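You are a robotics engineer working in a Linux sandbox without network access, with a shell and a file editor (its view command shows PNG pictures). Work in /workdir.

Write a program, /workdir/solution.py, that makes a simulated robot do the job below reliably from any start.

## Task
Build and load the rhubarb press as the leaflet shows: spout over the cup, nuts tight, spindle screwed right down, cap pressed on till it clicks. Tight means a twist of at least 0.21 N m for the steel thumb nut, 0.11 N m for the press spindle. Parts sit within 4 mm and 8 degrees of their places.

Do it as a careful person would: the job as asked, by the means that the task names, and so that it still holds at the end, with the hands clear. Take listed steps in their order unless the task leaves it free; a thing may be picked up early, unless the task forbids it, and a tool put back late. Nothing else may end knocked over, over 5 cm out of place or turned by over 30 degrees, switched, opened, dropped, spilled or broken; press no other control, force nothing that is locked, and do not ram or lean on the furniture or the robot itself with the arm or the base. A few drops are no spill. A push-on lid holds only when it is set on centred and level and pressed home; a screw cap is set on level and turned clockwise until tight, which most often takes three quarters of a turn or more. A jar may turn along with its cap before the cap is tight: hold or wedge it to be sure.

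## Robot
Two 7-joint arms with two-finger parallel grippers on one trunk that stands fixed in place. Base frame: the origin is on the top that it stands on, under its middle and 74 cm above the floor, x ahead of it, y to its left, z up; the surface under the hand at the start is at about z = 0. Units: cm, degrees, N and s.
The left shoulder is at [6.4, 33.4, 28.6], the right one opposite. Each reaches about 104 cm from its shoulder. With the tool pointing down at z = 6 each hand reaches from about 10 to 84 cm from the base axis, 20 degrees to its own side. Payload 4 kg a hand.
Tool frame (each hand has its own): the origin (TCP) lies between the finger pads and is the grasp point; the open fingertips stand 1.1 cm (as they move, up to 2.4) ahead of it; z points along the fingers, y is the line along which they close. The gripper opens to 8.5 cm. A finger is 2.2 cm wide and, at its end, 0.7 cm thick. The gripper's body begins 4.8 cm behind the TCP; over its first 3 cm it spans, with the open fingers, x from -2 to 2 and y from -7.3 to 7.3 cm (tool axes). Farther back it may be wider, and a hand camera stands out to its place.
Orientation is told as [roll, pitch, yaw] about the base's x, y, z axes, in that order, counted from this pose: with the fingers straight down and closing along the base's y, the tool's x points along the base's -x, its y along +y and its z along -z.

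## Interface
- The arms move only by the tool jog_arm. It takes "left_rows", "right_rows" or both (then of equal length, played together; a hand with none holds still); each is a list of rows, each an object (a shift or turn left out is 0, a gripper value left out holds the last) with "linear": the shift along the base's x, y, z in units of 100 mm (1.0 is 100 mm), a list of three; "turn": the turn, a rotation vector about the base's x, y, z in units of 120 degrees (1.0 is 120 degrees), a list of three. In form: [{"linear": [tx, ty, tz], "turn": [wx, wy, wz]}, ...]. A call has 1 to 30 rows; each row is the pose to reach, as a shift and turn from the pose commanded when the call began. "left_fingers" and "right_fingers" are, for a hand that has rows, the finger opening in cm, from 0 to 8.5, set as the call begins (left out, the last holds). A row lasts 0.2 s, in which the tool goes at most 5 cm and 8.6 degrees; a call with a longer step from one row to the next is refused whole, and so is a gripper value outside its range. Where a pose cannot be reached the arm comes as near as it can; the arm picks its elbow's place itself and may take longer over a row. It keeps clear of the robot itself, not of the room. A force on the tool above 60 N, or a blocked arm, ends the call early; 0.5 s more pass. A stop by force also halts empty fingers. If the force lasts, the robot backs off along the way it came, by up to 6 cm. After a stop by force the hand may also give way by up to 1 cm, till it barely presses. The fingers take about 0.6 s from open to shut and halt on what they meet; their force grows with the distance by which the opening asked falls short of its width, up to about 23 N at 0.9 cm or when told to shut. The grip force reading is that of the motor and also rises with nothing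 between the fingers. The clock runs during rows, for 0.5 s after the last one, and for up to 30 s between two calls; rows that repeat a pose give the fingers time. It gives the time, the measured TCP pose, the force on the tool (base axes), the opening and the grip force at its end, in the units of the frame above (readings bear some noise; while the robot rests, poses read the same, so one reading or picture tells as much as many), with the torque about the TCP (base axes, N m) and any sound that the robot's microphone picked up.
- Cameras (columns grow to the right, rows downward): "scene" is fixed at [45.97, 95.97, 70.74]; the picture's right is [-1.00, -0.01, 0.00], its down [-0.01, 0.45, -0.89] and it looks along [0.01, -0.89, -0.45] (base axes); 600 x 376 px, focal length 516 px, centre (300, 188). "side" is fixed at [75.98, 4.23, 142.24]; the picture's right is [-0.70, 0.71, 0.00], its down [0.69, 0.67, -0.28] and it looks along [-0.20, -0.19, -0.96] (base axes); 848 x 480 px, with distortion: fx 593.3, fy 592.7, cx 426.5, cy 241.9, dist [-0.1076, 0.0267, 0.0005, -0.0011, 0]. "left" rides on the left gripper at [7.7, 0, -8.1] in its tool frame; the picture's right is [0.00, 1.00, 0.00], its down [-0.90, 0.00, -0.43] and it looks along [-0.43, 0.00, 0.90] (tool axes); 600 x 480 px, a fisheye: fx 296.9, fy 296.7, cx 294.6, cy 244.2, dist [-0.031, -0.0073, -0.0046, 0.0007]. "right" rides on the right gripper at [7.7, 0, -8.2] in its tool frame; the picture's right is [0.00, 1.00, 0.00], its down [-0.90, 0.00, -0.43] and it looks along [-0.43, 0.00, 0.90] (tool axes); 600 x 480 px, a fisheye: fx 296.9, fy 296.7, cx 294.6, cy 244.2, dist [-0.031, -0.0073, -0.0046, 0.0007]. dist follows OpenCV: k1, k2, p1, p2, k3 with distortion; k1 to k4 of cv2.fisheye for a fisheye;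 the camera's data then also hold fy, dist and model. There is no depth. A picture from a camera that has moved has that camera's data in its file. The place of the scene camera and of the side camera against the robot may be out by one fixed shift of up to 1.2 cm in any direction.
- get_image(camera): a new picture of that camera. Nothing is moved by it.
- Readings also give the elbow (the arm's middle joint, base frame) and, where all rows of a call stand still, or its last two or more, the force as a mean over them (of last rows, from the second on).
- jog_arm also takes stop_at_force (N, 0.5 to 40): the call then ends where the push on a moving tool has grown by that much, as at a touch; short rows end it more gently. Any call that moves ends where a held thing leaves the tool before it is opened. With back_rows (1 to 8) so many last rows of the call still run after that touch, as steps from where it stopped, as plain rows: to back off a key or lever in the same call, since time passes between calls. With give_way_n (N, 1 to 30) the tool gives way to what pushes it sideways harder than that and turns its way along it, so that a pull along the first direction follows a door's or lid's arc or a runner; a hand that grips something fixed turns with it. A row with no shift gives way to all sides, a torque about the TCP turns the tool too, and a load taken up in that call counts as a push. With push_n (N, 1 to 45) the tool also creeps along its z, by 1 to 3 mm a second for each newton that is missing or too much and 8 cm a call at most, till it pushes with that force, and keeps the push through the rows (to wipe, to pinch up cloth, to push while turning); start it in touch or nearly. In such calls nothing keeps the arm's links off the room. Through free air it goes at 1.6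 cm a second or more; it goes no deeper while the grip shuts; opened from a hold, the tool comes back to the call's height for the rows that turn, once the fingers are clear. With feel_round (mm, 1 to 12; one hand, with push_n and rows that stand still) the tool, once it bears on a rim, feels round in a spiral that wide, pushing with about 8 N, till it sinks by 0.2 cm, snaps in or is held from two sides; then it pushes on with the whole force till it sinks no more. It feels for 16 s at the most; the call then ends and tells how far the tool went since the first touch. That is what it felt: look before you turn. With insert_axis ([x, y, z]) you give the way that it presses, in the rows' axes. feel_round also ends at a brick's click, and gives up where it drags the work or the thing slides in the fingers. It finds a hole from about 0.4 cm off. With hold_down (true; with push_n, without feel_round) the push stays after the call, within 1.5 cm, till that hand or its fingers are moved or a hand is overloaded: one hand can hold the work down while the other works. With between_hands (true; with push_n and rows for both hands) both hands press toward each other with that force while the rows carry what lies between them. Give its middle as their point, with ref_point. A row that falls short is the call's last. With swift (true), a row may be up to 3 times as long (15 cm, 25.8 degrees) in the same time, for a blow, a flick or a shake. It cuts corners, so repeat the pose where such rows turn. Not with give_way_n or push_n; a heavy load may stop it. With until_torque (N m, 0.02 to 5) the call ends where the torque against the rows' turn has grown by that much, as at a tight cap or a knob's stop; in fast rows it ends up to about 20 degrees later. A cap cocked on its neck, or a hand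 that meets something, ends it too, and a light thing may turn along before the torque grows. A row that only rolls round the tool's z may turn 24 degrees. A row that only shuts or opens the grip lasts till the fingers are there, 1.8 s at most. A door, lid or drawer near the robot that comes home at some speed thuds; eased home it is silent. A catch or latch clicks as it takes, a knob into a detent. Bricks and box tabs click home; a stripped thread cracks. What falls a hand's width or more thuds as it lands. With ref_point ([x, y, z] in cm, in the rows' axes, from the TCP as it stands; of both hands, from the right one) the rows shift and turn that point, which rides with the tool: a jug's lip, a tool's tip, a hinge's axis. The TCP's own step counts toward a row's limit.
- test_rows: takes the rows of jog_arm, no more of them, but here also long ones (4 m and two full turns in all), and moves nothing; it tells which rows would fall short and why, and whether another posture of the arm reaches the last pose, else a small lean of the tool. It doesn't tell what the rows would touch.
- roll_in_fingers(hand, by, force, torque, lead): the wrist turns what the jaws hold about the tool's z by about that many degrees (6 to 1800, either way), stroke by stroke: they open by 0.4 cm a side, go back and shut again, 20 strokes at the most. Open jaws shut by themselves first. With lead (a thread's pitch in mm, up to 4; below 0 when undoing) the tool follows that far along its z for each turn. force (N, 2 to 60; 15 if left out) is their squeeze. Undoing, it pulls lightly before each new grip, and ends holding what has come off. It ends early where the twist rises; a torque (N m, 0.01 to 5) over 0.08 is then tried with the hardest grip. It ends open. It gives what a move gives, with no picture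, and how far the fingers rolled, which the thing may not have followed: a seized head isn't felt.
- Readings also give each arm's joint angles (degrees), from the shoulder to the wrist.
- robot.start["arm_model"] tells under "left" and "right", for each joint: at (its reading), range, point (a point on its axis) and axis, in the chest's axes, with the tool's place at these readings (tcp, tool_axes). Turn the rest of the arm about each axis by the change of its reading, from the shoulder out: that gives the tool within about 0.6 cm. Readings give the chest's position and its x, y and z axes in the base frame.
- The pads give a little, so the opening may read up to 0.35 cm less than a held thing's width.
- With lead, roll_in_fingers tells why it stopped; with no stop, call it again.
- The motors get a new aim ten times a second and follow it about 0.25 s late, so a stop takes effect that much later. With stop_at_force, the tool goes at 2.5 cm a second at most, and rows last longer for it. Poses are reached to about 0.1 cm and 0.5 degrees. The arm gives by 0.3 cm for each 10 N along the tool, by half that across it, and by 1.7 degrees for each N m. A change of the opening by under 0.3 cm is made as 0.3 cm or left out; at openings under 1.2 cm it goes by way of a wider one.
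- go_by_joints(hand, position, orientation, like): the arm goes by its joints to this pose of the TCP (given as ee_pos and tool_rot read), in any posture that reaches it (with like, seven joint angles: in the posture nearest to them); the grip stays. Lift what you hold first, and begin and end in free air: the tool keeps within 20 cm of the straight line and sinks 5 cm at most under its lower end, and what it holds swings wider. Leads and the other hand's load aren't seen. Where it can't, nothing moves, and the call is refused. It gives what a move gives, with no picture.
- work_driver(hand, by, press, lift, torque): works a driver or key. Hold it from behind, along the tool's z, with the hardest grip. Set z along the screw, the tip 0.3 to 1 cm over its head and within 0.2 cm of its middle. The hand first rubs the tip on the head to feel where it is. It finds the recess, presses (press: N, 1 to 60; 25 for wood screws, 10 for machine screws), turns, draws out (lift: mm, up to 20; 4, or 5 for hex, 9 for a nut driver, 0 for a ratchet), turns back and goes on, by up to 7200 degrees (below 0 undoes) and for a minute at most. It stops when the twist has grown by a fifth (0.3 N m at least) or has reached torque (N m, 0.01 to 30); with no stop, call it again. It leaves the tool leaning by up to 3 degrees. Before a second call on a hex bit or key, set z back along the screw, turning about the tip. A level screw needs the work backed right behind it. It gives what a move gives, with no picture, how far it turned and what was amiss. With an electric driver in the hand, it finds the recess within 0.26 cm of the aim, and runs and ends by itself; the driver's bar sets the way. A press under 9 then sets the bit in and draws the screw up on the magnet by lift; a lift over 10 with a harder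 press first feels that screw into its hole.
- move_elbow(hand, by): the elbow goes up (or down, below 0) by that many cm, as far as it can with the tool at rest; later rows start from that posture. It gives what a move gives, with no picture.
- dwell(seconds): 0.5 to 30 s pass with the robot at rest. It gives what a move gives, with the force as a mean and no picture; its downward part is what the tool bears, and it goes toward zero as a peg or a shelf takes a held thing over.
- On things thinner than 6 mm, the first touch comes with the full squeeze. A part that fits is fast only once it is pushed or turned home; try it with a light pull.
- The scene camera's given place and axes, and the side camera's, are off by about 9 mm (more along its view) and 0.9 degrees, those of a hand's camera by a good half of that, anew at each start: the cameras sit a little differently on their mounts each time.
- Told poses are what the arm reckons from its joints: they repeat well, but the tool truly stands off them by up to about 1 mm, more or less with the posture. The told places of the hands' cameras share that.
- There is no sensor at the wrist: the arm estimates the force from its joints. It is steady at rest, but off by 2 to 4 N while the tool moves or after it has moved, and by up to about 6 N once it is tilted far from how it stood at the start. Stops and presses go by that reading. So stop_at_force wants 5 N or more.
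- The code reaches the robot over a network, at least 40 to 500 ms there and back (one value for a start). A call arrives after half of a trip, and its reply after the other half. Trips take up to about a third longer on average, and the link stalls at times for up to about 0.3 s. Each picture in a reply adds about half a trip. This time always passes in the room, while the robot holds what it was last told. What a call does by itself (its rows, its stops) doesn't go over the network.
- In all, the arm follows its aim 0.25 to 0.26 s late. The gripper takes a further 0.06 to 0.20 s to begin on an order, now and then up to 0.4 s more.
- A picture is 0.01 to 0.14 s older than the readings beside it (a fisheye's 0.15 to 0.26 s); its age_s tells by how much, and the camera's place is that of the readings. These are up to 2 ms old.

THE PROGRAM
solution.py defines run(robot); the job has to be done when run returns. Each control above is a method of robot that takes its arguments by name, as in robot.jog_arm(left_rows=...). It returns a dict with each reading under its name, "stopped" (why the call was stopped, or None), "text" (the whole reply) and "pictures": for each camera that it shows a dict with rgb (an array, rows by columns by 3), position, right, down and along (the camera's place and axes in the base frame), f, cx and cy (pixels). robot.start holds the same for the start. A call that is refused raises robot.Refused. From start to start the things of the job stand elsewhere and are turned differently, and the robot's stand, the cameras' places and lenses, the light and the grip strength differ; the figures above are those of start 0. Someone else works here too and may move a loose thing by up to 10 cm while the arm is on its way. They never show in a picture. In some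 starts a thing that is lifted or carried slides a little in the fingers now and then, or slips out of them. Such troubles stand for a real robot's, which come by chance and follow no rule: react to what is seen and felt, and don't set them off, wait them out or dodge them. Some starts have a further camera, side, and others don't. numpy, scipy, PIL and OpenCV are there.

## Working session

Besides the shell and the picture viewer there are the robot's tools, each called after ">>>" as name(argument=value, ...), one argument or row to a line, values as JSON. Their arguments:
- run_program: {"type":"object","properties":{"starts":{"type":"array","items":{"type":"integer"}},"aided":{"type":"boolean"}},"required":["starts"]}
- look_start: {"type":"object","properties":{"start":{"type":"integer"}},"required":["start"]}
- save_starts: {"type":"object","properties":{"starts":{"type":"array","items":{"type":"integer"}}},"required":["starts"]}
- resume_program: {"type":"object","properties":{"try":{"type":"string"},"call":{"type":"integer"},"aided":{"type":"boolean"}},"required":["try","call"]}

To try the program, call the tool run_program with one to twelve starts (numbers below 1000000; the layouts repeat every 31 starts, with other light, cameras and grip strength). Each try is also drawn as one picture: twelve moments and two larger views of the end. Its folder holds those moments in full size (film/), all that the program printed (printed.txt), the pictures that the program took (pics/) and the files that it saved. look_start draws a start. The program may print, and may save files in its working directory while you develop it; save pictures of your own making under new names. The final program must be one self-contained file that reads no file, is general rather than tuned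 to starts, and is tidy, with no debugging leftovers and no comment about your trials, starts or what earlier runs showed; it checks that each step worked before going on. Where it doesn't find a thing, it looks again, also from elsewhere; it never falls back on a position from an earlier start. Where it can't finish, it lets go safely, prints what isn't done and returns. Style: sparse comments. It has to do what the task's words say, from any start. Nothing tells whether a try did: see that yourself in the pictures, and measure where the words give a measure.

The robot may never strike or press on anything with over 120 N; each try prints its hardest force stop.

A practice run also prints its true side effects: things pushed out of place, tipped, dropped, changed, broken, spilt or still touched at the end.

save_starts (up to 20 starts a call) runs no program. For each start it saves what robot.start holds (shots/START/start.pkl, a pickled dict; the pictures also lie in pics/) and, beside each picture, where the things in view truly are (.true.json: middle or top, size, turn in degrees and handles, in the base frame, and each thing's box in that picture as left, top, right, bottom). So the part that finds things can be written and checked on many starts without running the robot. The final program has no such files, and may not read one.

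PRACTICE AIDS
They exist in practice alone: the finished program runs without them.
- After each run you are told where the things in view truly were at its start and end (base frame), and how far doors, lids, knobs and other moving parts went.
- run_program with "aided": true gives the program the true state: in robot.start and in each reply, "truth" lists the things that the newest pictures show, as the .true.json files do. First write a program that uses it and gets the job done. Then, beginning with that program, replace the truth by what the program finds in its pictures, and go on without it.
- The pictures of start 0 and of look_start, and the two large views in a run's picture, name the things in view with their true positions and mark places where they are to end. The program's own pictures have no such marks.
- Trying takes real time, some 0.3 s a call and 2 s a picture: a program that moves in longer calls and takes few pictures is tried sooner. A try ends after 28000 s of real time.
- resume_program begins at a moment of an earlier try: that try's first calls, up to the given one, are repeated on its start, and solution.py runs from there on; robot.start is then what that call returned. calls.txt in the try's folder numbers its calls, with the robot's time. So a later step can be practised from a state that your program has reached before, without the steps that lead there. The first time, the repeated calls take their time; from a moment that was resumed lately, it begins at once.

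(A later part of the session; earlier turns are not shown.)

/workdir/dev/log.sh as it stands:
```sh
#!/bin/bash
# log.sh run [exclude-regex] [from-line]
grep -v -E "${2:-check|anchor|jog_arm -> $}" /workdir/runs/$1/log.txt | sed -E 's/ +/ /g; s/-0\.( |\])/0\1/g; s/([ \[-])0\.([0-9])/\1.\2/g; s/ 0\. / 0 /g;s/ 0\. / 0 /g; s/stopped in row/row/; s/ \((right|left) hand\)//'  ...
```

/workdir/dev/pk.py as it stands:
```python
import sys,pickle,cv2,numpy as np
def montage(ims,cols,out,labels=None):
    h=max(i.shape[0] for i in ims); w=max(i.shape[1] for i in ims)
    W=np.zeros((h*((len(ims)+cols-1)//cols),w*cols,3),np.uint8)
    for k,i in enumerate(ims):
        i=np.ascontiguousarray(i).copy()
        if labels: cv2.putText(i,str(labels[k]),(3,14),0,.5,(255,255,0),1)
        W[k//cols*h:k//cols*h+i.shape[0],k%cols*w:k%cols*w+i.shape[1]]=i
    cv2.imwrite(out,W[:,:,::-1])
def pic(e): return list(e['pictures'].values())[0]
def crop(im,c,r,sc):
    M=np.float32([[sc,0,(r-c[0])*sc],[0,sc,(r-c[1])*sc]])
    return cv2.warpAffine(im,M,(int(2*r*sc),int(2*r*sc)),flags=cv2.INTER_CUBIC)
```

View /workdir/pics/m1.png

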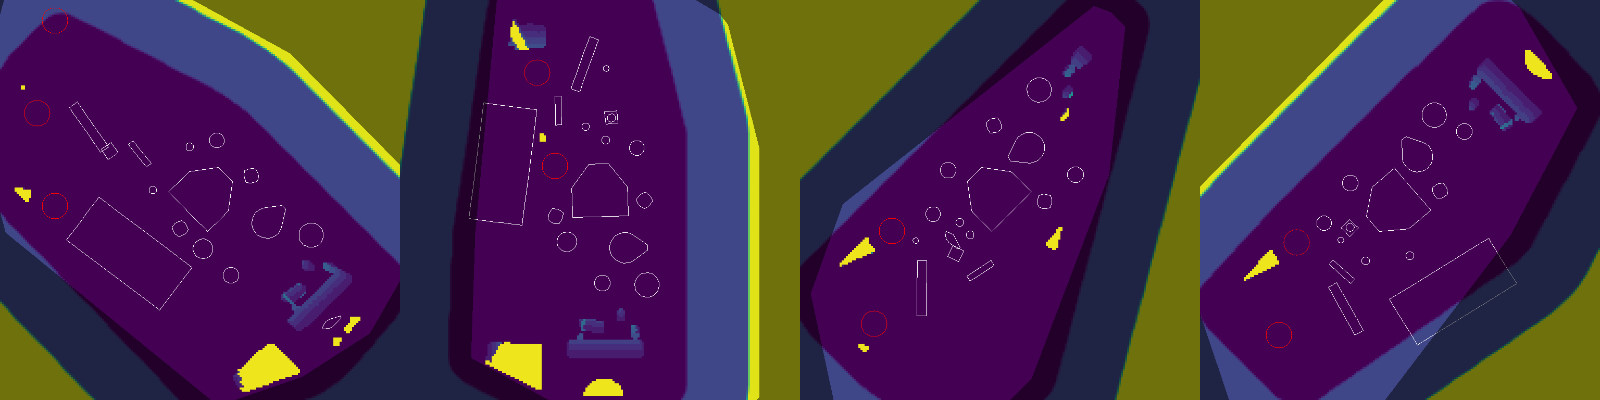

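>>> run_program(
  starts=[0,4,3,24],
  aided=true,
)

```text
start 0: the program ran to its end; ended at 1088 s after 454 calls; force stops 1, the hardest at 65 N; side effects: none; picture: runs/030_start0/film.png
truly, at the start (base frame, cm): press base middle [46.7, -28.9, 9.2], turned 135.0 degrees; juice cup middle [55.0, -15.1, 1.8], turned 80.0 degrees; juice strainer middle [38.6, 0.1, 1.3], turned 140.0 degrees; juice pan middle [68.7, -35.0, 1.1], turned -137.0 degrees; press basket middle [81.2, -41.6, 2.9], turned 146.0 degrees; rhubarb pulp bag middle [61.4, -44.9, 0.9], turned 146.0 degrees; drain disc middle [63.4, -65.4, 0.5], turned 34.0 degrees; rhubarb pulp bag middle [34.0, -38.9, 0.9], turned 35.0 degrees; press plate middle [51.6, -50.0, 1.4], turned -123.0 degrees; press beam middle [19.4, 2.7, 0.9], turned 26.0 degrees; press handle middle [20.8, -26.4, 0.7], turned -55.0 degrees; steel thumb nut middle [31.0, -16.7, 0.8], turned -29.0 degrees; steel thumb nut middle [29.1, -23.1, 0.8], turned -8.0 degrees; press spindle middle [40.4, -12.4, 1.4], turned 99.0 degrees; spindle cap middle [34.7, 5.6, 0.9], turned 128.0 degrees; rhubarb press leaflet middle [28.1, -53.8, 13.3], turned 135.0 degrees
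truly, at the end (base frame, cm): press base middle [48.3, -28.5, 9.2], turned 144.0 degrees; juice cup middle [51.9, -23.6, 2.8], turned 75.0 degrees; juice strainer middle [51.9, -23.6, 4.1], turned 60.0 degrees; juice pan middle [47.0, -30.3, 6.7], turned 145.0 degrees; press basket middle [46.2, -31.3, 8.9], turned -147.0 degrees; rhubarb pulp bag middle [46.2, -31.4, 9.6], turned 143.0 degrees; drain disc middle [46.3, -31.3, 8.2], turned 131.0 degrees; rhubarb pulp bag middle [46.2, -31.3, 6.9], turned 54.0 degrees; press plate middle [46.3, -31.3, 11.9], turned -69.0 degrees; press beam middle [46.2, -31.2, 16.7], turned -36.0 degrees; press handle middle [20.8, -26.4, 0.7], turned -55.0 degrees; steel thumb nut middle [52.9, -36.2, 18.4], turned -127.0 degrees; steel thumb nut middle [39.6, -26.4, 18.4], turned 6.0 degrees; press spindle middle [46.2, -31.2, 18.1], turned -78.0 degrees; spindle cap middle [34.7, 5.6, 0.9], turned 128.0 degrees
nut2: stopped on the way: stopped (right hand): the force on the tool passed its limit at 65 N (the readings are from after the stop); the commanded pose is now the measured one
spindle: stopped on the way: stopped (right hand): the held thing left the tool; the commanded pose is now the measured one
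spindle: the base is not where it was
spindle: the base is not to be found
spindle: the base is not to be found
spindle: the base is not to be found
spindle: the base is not to be found
spindle: the base is not to be found
spindle: the base is not to be found
spindle: the base is not to be found
spindle: the base is not to be found
the spindle could not be fitted
not done: spindle, handle, cap

start 4: the program ran to its end; ended at 259 s after 162 calls; force stops 0; side effects: none; picture: runs/030_start4/film.png
truly, at the start (base frame, cm): press base middle [42.8, 47.0, 9.2], turned -135.0 degrees; juice cup middle [21.1, 39.4, 1.8], turned 98.0 degrees; juice strainer middle [26.6, 55.2, 1.3], turned -120.0 degrees; juice pan middle [54.8, 62.8, 1.1], turned -61.0 degrees; press basket middle [59.3, 84.1, 2.9], turned -35.0 degrees; rhubarb pulp bag middle [61.4, 44.1, 0.9], turned -10.0 degrees; drain disc middle [72.4, 53.5, 0.5], turned 57.0 degrees; rhubarb pulp bag middle [43.1, 71.4, 0.9], turned 109.0 degrees; press plate middle [70.6, 73.2, 1.4], turned 155.0 degrees; press beam middle [17.0, 12.7, 0.9], turned -91.0 degrees; press handle middle [38.2, 19.0, 0.7], turned 33.0 degrees; steel thumb nut middle [30.7, 36.4, 0.8], turned -103.0 degrees; steel thumb nut middle [34.5, 31.9, 0.8], turned -45.0 degrees; press spindle middle [28.1, 30.2, 1.5], turned 75.0 degrees; spindle cap middle [14.8, 29.9, 0.9], turned 29.0 degrees; spindle holder middle [29.2, 25.2, 2.3], turned -115.0 degrees
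truly, at the end (base frame, cm): press base middle [42.8, 47.0, 9.2], turned -135.0 degrees; juice cup middle [48.4, 11.4, 1.8], turned -8.0 degrees; juice strainer middle [26.6, 55.2, 1.3], turned -120.0 degrees; juice pan middle [54.8, 62.8, 1.1], turned -61.0 degrees; press basket middle [59.3, 84.1, 2.9], turned -35.0 degrees; rhubarb pulp bag middle [61.4, 44.1, 0.9], turned -10.0 degrees; drain disc middle [72.4, 53.5, 0.5], turned 57.0 degrees; rhubarb pulp bag middle [43.1, 71.4, 0.9], turned 109.0 degrees; press plate middle [70.6, 73.2, 1.4], turned 155.0 degrees; press beam middle [17.0, 12.7, 0.9], turned -91.0 degrees; press handle middle [38.2, 19.0, 0.7], turned 33.0 degrees; steel thumb nut middle [30.7, 36.4, 0.8], turned -103.0 degrees; steel thumb nut middle [34.5, 31.9, 0.8], turned -45.0 degrees; press spindle middle [28.1, 30.2, 1.5], turned 75.0 degrees; spindle cap middle [14.8, 29.9, 0.9], turned 29.0 degrees
cup: the base is not where it was
cup: the base is not to be found
cup: the base is not to be found
cup: the base is not to be found
cup: the base is not to be found
cup: the base is not to be found
cup: the base is not to be found
cup: the base is not to be found
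cup: the base is not to be found
cup: the base is not to be found
the cup could not be fitted
not done: cup, strainer, pan, basket, bag1, disc, bag2, plate, beam, nut1, nut2, spindle, handle, cap

start 3: the program ran to its end; ended at 362 s after 194 calls; force stops 0; side effects: none; picture: runs/030_start3/film.png
truly, at the start (base frame, cm): press base middle [61.1, -28.7, 9.2], turned 135.0 degrees; juice cup middle [64.6, -9.8, 1.8], turned 62.0 degrees; juice strainer middle [51.5, 4.7, 1.3], turned 12.0 degrees; juice pan middle [83.9, -38.5, 1.1], turned 133.0 degrees; press basket middle [98.7, -43.8, 2.9], turned -151.0 degrees; rhubarb pulp bag middle [51.5, -41.6, 0.9], turned 37.0 degrees; drain disc middle [69.9, -58.4, 0.5], turned -180.0 degrees; rhubarb pulp bag middle [76.9, -22.4, 0.9], turned -172.0 degrees; press plate middle [59.8, -48.8, 1.4], turned 43.0 degrees; press beam middle [18.6, -5.1, 0.9], turned -55.0 degrees; press handle middle [36.9, -14.7, 0.7], turned -51.0 degrees; steel thumb nut middle [54.9, -12.1, 0.8], turned 82.0 degrees; steel thumb nut middle [41.6, -27.6, 0.8], turned 149.0 degrees; press spindle middle [41.9, -8.4, 4.2], turned 165.0 degrees; spindle cap middle [45.2, 1.0, 0.9], turned 79.0 degrees; rhubarb press leaflet middle [33.4, -50.4, 13.3], turned 143.0 degrees
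truly, at the end (base frame, cm): press base middle [61.1, -28.7, 9.2], turned 135.0 degrees; juice cup middle [65.4, -24.5, 2.8], turned 123.0 degrees; juice strainer middle [65.4, -24.5, 4.1], turned 2.0 degrees; juice pan middle [59.5, -30.3, 6.7], turned 136.0 degrees; press basket middle [95.2, -43.3, 2.9], turned -139.0 degrees; rhubarb pulp bag middle [51.5, -41.6, 0.9], turned 37.0 degrees; drain disc middle [69.9, -58.4, 0.5], turned -180.0 degrees; rhubarb pulp bag middle [76.9, -22.4, 0.9], turned -172.0 degrees; press plate middle [59.8, -48.8, 1.4], turned 43.0 degrees; press beam middle [18.6, -5.1, 0.9], turned -55.0 degrees; press handle middle [36.9, -14.7, 0.7], turned -51.0 degrees; steel thumb nut middle [54.9, -12.1, 0.8], turned 82.0 degrees; steel thumb nut middle [41.6, -27.6, 0.8], turned 149.0 degrees; press spindle middle [41.9, -8.4, 4.2], turned 165.0 degrees; spindle cap middle [45.2, 1.0, 0.9], turned 79.0 degrees
strainer: the fingers got no proper hold of the strainer
strainer: not where they were: strainer
pan: the pan stands 0.5 cm too high
basket: the fingers got no proper hold of the basket
basket: the fingers got no proper hold of the basket
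basket: the fingers got no proper hold of the basket
basket: the fingers got no proper hold of the basket
basket: the fingers got no proper hold of the basket
basket: the fingers got no proper hold of the basket
basket: the fingers got no proper hold of the basket
basket: the fingers got no proper hold of the basket
basket: the fingers got no proper hold of the basket
basket: the fingers got no proper hold of the basket
the basket could not be fitted
not done: basket, bag1, disc, bag2, plate, beam, nut1, nut2, spindle, handle, cap

start 24: the program ran to its end; ended at 440 s after 266 calls; force stops 0; side effects: none; picture: runs/030_start24/film.png
truly, at the start (base frame, cm): press base middle [22.5, -42.2, 9.2], turned -178.0 degrees; juice cup middle [35.9, -27.0, 1.8], turned -27.0 degrees; juice strainer middle [36.3, -13.4, 1.3], turned -41.0 degrees; juice pan middle [33.0, -62.9, 1.1], turned 91.0 degrees; press basket middle [39.5, -76.4, 2.9], turned -79.0 degrees; rhubarb pulp bag middle [6.7, -51.6, 0.9], turned 156.0 degrees; drain disc middle [23.5, -75.6, 0.5], turned -23.0 degrees; rhubarb pulp bag middle [38.6, -45.9, 0.9], turned -138.0 degrees; press plate middle [10.7, -60.8, 1.4], turned -82.0 degrees; press beam middle [17.1, 3.0, 0.9], turned -110.0 degrees; press handle middle [7.7, -13.6, 0.7], turned 91.0 degrees; steel thumb nut middle [24.6, -24.1, 0.8], turned -121.0 degrees; steel thumb nut middle [17.5, -19.4, 0.8], turned -117.0 degrees; press spindle middle [26.7, -16.2, 4.2], turned 95.0 degrees; spindle cap middle [24.9, 1.5, 0.9], turned -172.0 degrees; tart middle [59.8, 3.5, 1.9], turned 0.0 degrees
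truly, at the end (base frame, cm): press base middle [22.5, -42.2, 9.2], turned -178.0 degrees; juice cup middle [22.4, -36.3, 2.8], turned -69.0 degrees; juice strainer middle [22.4, -36.3, 4.1], turned -143.0 degrees; juice pan middle [22.6, -44.4, 6.7], turned -179.0 degrees; press basket middle [22.5, -45.7, 8.9], turned 70.0 degrees; rhubarb pulp bag middle [22.6, -45.9, 9.6], turned -178.0 degrees; drain disc middle [22.7, -45.8, 8.2], turned 14.0 degrees; rhubarb pulp bag middle [22.7, -45.6, 6.9], turned -178.0 degrees; press plate middle [22.6, -45.8, 11.9], turned -80.0 degrees; press beam middle [22.6, -45.8, 16.7], turned -178.0 degrees; press handle middle [7.7, -13.6, 0.7], turned 91.0 degrees; steel thumb nut middle [24.6, -24.1, 0.8], turned -121.0 degrees; steel thumb nut middle [17.5, -19.4, 0.8], turned -117.0 degrees; press spindle middle [26.7, -16.2, 4.2], turned 95.0 degrees; spindle cap middle [24.9, 1.5, 0.9], turned -172.0 degrees
nut1: no hand can get hold of the nut1
nut1: no hand can get hold of the nut1
nut1: no hand can get hold of the nut1
nut1: no hand can get hold of the nut1
nut1: no hand can get hold of the nut1
nut1: no hand can get hold of the nut1
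nut1: no hand can get hold of the nut1
nut1: no hand can get hold of the nut1
nut1: no hand can get hold of the nut1
nut1: no hand can get hold of the nut1
the nut1 could not be fitted
not done: nut1, nut2, spindle, handle, cap
```

```bash
cd /workdir; cat > dev/brief.sh <<'E'
#!/bin/bash
for r in /workdir/runs/$1*; do r=$(basename $r); echo "== $r"; /workdir/dev/log.sh $r 'check|anchor|jog_arm -> $|\] load|#[0-9]+ load|seat|lowered|gripped|: force|MARK|ways|inspect|roll_in|calibrated|measure|rolled 720|wanted|heard: snap' 1 ${2:-170}; done
E
chmod +x dev/brief.sh; dev/brief.sh 030
```

```text
== 030_start0
[256|p62] rolled 647.00 the twist at the wrist rose to the torque asked for .00 .09 4.90
[258|p62] rolled 22.00 the twist at the wrist rose to the torque asked for .00 .02 -83.70
[307|p71] rolled 675.00 the twist at the wrist rose to the torque asked for .00 -.07 -125.40
[309|p71] rolled 1.00 the twist at the wrist rose to the torque asked for .00 -.04 -59.00
[355|p80] TROUBLE spindle the base is not where it was
[356|p80] search base 0 False
[358|p81] search base 1 False
[362|p83] search base 3 False
[368|p86] search base 6 False
[368|p86] TROUBLE spindle the base is not to be found
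[368|p86] search base 0 False
[370|p87] search base 1 False
[374|p89] search base 3 False
[380|p92] search base 6 False
[380|p92] TROUBLE spindle the base is not to be found
[380|p92] search base 0 False
[382|p93] search base 1 False
[386|p95] search base 3 False
[392|p98] search base 6 False
[392|p98] TROUBLE spindle the base is not to be found
[392|p98] search base 0 False
[394|p99] search base 1 False
[398|p101] search base 3 False
[404|p104] search base 6 False
[404|p104] TROUBLE spindle the base is not to be found
[404|p104] search base 0 False
[406|p105] search base 1 False
[410|p107] search base 3 False
[416|p110] search base 6 False
[416|p110] TROUBLE spindle the base is not to be found
[416|p110] search base 0 False
[418|p111] search base 1 False
[422|p113] search base 3 False
[428|p116] search base 6 False
[428|p116] TROUBLE spindle the base is not to be found
[428|p116] search base 0 False
[430|p117] search base 1 False
[434|p119] search base 3 False
[440|p122] search base 6 False
[440|p122] TROUBLE spindle the base is not to be found
[440|p122] search base 0 False
[442|p123] search base 1 False
[446|p125] search base 3 False
[452|p128] search base 6 False
[452|p128] TROUBLE spindle the base is not to be found
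[452|p128] GAVE UP the spindle could not be fitted
== 030_start24
[228|p59] TROUBLE nut1 no hand can get hold of the nut1
[232|p59] TROUBLE nut1 no hand can get hold of the nut1
[236|p59] TROUBLE nut1 no hand can get hold of the nut1
[240|p59] TROUBLE nut1 no hand can get hold of the nut1
[244|p59] TROUBLE nut1 no hand can get hold of the nut1
[248|p59] TROUBLE nut1 no hand can get hold of the nut1
[252|p59] TROUBLE nut1 no hand can get hold of the nut1
[256|p59] TROUBLE nut1 no hand can get hold of the nut1
[260|p59] TROUBLE nut1 no hand can get hold of the nut1
[264|p59] TROUBLE nut1 no hand can get hold of the nut1
[264|p59] GAVE UP the nut1 could not be fitted
== 030_start3
[53|p17] TROUBLE strainer the fingers got no proper hold of the strainer
[57|p18] search strainer 1 [ 6.99 -5.54]
[57|p18] TROUBLE strainer not where they were: strainer
[97|p27] TROUBLE pan the pan stands .5 cm too high
[120|p31] TROUBLE basket the fingers got no proper hold of the basket
[128|p32] TROUBLE basket the fingers got no proper hold of the basket
[136|p33] TROUBLE basket the fingers got no proper hold of the basket
[144|p34] TROUBLE basket the fingers got no proper hold of the basket
[152|p35] TROUBLE basket the fingers got no proper hold of the basket
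[160|p36] TROUBLE basket the fingers got no proper hold of the basket
[168|p37] TROUBLE basket the fingers got no proper hold of the basket
[176|p38] TROUBLE basket the fingers got no proper hold of the basket
[184|p39] TROUBLE basket the fingers got no proper hold of the basket
[192|p40] TROUBLE basket the fingers got no proper hold of the basket
[192|p40] GAVE UP the basket could not be fitted
== 030_start4
[44|p15] TROUBLE cup the base is not where it was
[45|p15] search base 0 False
[48|p16] search base 1 False
[52|p18] search base 3 False
[58|p21] search base 6 False
[58|p21] TROUBLE cup the base is not to be found
[58|p21] search base 0 False
[60|p22] search base 1 False
[64|p24] search base 3 False
[70|p27] search base 6 False
[70|p27] TROUBLE cup the base is not to be found
[70|p27] search base 0 False
[72|p28] search base 1 False
[76|p30] search base 3 False
[82|p33] search base 6 False
[82|p33] TROUBLE cup the base is not to be found
[82|p33] search base 0 False
[84|p34] search base 1 False
[88|p36] search base 3 False
[94|p39] search base 6 False
[94|p39] TROUBLE cup the base is not to be found
[94|p39] search base 0 False
[96|p40] search base 1 False
[100|p42] search base 3 False
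[106|p45] search base 6 False
[106|p45] TROUBLE cup the base is not to be found
[106|p45] search base 0 False
[108|p46] search base 1 False
[112|p48] search base 3 False
[118|p51] search base 6 False
[118|p51] TROUBLE cup the base is not to be found
[118|p51] search base 0 False
[120|p52] search base 1 False
[124|p54] search base 3 False
[130|p57] search base 6 False
[130|p57] TROUBLE cup the base is not to be found
[130|p57] search base 0 False
[132|p58] search base 1 False
[136|p60] search base 3 False
[142|p63] search base 6 False
[142|p63] TROUBLE cup the base is not to be found
[142|p63] search base 0 False
[144|p64] search base 1 False
[148|p66] search base 3 False
[154|p69] search base 6 False
[154|p69] TROUBLE cup the base is not to be found
[154|p69] GAVE UP the cup could not be fitted
```

```bash
cd /workdir; cat > dev/brief.sh <<'E'
#!/bin/bash
for r in /workdir/runs/$1*; do r=$(basename $r); echo "== $r"; /workdir/dev/log.sh $r 'check|anchor|jog_arm -> $|#[0-9]+ load|#[0-9]+ seat|lowered|gripped|: force$|MARK|\] ways|inspect|roll_in|calibrated|measure |rolled|wanted|heard: snap' 1 ${2:-170} | awk '{k=$0; sub(/^[^ ]* /,"",k); if (!(k in s)) print; s[k]=1}'; done
E
dev/log.sh 030_start0 'check|jog_arm -> $|roll_in' | awk -F'[][|]' '$2>=266 && $2<=356' | cut -c1-130; dev/log.sh 030_start4 | head -14;  dev/log.sh 030_start3 'xx' | awk -F'[][|]' '$2>=108 && $2<=130'
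```

```text
[267|p65]#70 measure nut1 .70 [ 8.27 -.01 17.6 ] -105.00
[267|p65] MARK nut1 365 s
[267|p65] ways nut2 [(3, 0), (3, 0), (3, 0)]
[274|p66] gripped nut2 2.90 [-.7 .1 .9]
[275|p67]#71 seat nut2 .65 [-.02 .01 0 0 0 0 ]
[279|p68]#72 load nut2 .57 .08 .72 False
[279|p68]#73 anchor .67 [-.09 .02 0 0 0 -.46]
[282|p69]#74 load nut2 .67 -.06 .72 False
[282|p69]#75 anchor .75 [ .05 -.05 0 0 0 .45]
[285|p69] jog_arm -> row 8: force
[285|p69] lowered -.06 [-2.5 -.1 1.8]
[287|p69] jog_arm -> row 8: force
[293|p70]#76 anchor .79 [-.06 .04 0 0 0 .2 ]
[296|p70] rolled 720.00 .45 -.01 -173.20
[297|p70] go_by_joints -> stops so far: 1, the hardest at 65 N | stopped: the force on the tool passed its limit at 65 N (the read
[297|p70] TROUBLE nut2 stopped on the way: stopped: the force on the tool passed its limit at 65 N (the readings are from after th
[302|p71]#77 anchor .74 [ .02 -.02 0 0 0 -.13]
[305|p71] rolled 720.00 .20 -.02 -41.20
[307|p71] rolled 675.00 the twist at the wrist rose to the torque asked for .00 -.07 -125.40
[309|p71] rolled 1.00 the twist at the wrist rose to the torque asked for .00 -.04 -59.00
[318|p74]#78 measure nut2 .71 [-8.25 .03 17.65] 150.00
[318|p74] MARK nut2 512 s
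[318|p74] ways spindle [(36, 17), (39, 11), (43, 5)]
[325|p75] gripped spindle 2.97 [-.6 -.2 0 ]
[326|p76]#79 seat spindle .48 [-.12 .02 0 0 0 -.23]
[332|p77]#80 load spindle .52 .13 .54 False
[332|p77]#81 anchor .87 [ .1 .04 0 0 0 .1 ]
[335|p78]#82 load spindle .49 -.04 .55 False
[335|p78]#83 anchor .89 [-.04 -.01 0 0 0 -.15]
[338|p78] jog_arm -> stops so far: 1, the hardest at 65 N | row 10: force
[338|p78] lowered -.04 [-2.1 3. 1. ]
[345|p79]#84 anchor .75 [ .01 -.02 .01 0 0 -.03]
[348|p79] rolled 720.00 .65 .07 -101.90
[350|p79] go_by_joints -> stops so far: 1, the hardest at 65 N | stopped: the held thing left the tool; the commanded pose is now 
[350|p79] TROUBLE spindle stopped on the way: stopped: the held thing left the tool; the commanded pose is now the measured one
[355|p80]#85 anchor .26 [ .06 -.18 0 0 0 .36]
[355|p80] TROUBLE spindle the base is not where it was
[356|p80] search base 0 False
[9|p3] calibrated 3 [-.2 -.15 -.83 -.49 .24 .01] [45.58 45.02 0 ]
[16|p6] calibrated 6 [-.7 -.19 -.97 -.42 .14 -.68] [45.35 44.54 0 ]
[16|p6] survey 3 missing ['plate', 'cup'] wanted 10
[23|p9] survey 6 missing [] wanted 2
[27|p11] survey 8 missing [] wanted 0
[27|p11] MARK survey 68 s
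[27|p11] ways cup [(31, 20), (31, 20), (32, 20)]
[35|p12] gripped cup 5.36 [ 0 -1.5 -.3]
[36|p13]#1 seat cup .70 [-.14 -.04 -.02 .02 -.08 0 ]
[40|p14]#2 load cup .75 -.04 .78 False
[44|p15]#4 load cup .78 .03 .79 False
[44|p15] TROUBLE cup the base is not where it was
[45|p15] search base 0 False
[48|p16] search base 1 False
[109|p29] jog_arm -> row 8: force
[109|p29] lowered .02 [-.2 .7 1.1]
[113|p30]#24 anchor .78 [-.01 -.09 -.01 0 0 -.17]
[113|p30]#25 inspect pan .93 .96 [-.06 .09] .92
[113|p30] MARK pan 148 s
[113|p30] ways basket [(41, 45), (42, 45), (42, 45)]
[116|p31] check basket .66 [ .1 -.03]
[119|p31] gripped basket 1.05 [-1.9 2.2 1. ]
[120|p31] TROUBLE basket the fingers got no proper hold of the basket
[121|p31] ways basket [(36, 45), (37, 45), (40, 45)]
[124|p32] check basket .71 [-.26 -.01]
[127|p32] gripped basket 1.05 [-2.9 3.1 .5]
[128|p32] TROUBLE basket the fingers got no proper hold of the basket
[129|p32] ways basket [(36, 45), (37, 45), (39, 45)]
```

```bash
cd /workdir; dev/log.sh 030_start4 xx | sed -n 14,20p;  python3 - <<'E'
import sys,cv2
sys.path.insert(0,'/workdir/dev')
from pk import *
ims=[cv2.resize(cv2.imread(f'/workdir/runs/{r}/fit{n:03d}.jpg')[:,:,::-1],None,fx=.6,fy=.6,interpolation=cv2.INTER_AREA) for r,n in (('030_start4',3),('030_start4',5))]
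montage(ims,2,'/workdir/pics/m1.png')
E
grep -n -E '^(29[4-9]|34[6-9]|35[0-2]) ' runs/030_start0/calls.txt; ls runs/030_start0/film
```

```text
[36|p13]#1 seat cup .70 [-.14 -.04 -.02 .02 -.08 0 ]
[40|p14]#2 load cup .75 -.04 .78 False
[40|p14]#3 anchor .72 [-.06 0 -.02 .01 0 .17]
[44|p15]#4 load cup .78 .03 .79 False
[44|p15]#5 anchor .39 [ .01 .03 0 0 0 -.01]
[44|p15] TROUBLE cup the base is not where it was
[45|p15] search base 0 False
294:294 647.0 s go_by_joints
295:295 649.9 s jog_arm
296:296 700.3 s roll_in_fingers
297:297 703.1 s go_by_joints
298:298 705.2 s jog_arm
299:299 706.6 s jog_arm
346:346 906.9 s go_by_joints
347:347 909.7 s jog_arm
348:348 960.9 s roll_in_fingers
349:349 968.5 s go_by_joints
350:350 969.8 s go_by_joints
351:351 972.0 s jog_arm
352:352 973.5 s jog_arm
00_0s.png
01_36s.png
02_88s.png
03_112s.png
04_142s.png
05_196s.png
06_245s.png
07_337s.png
08_455s.png
09_645s.png
10_1013s.png
11_1088s.png
```

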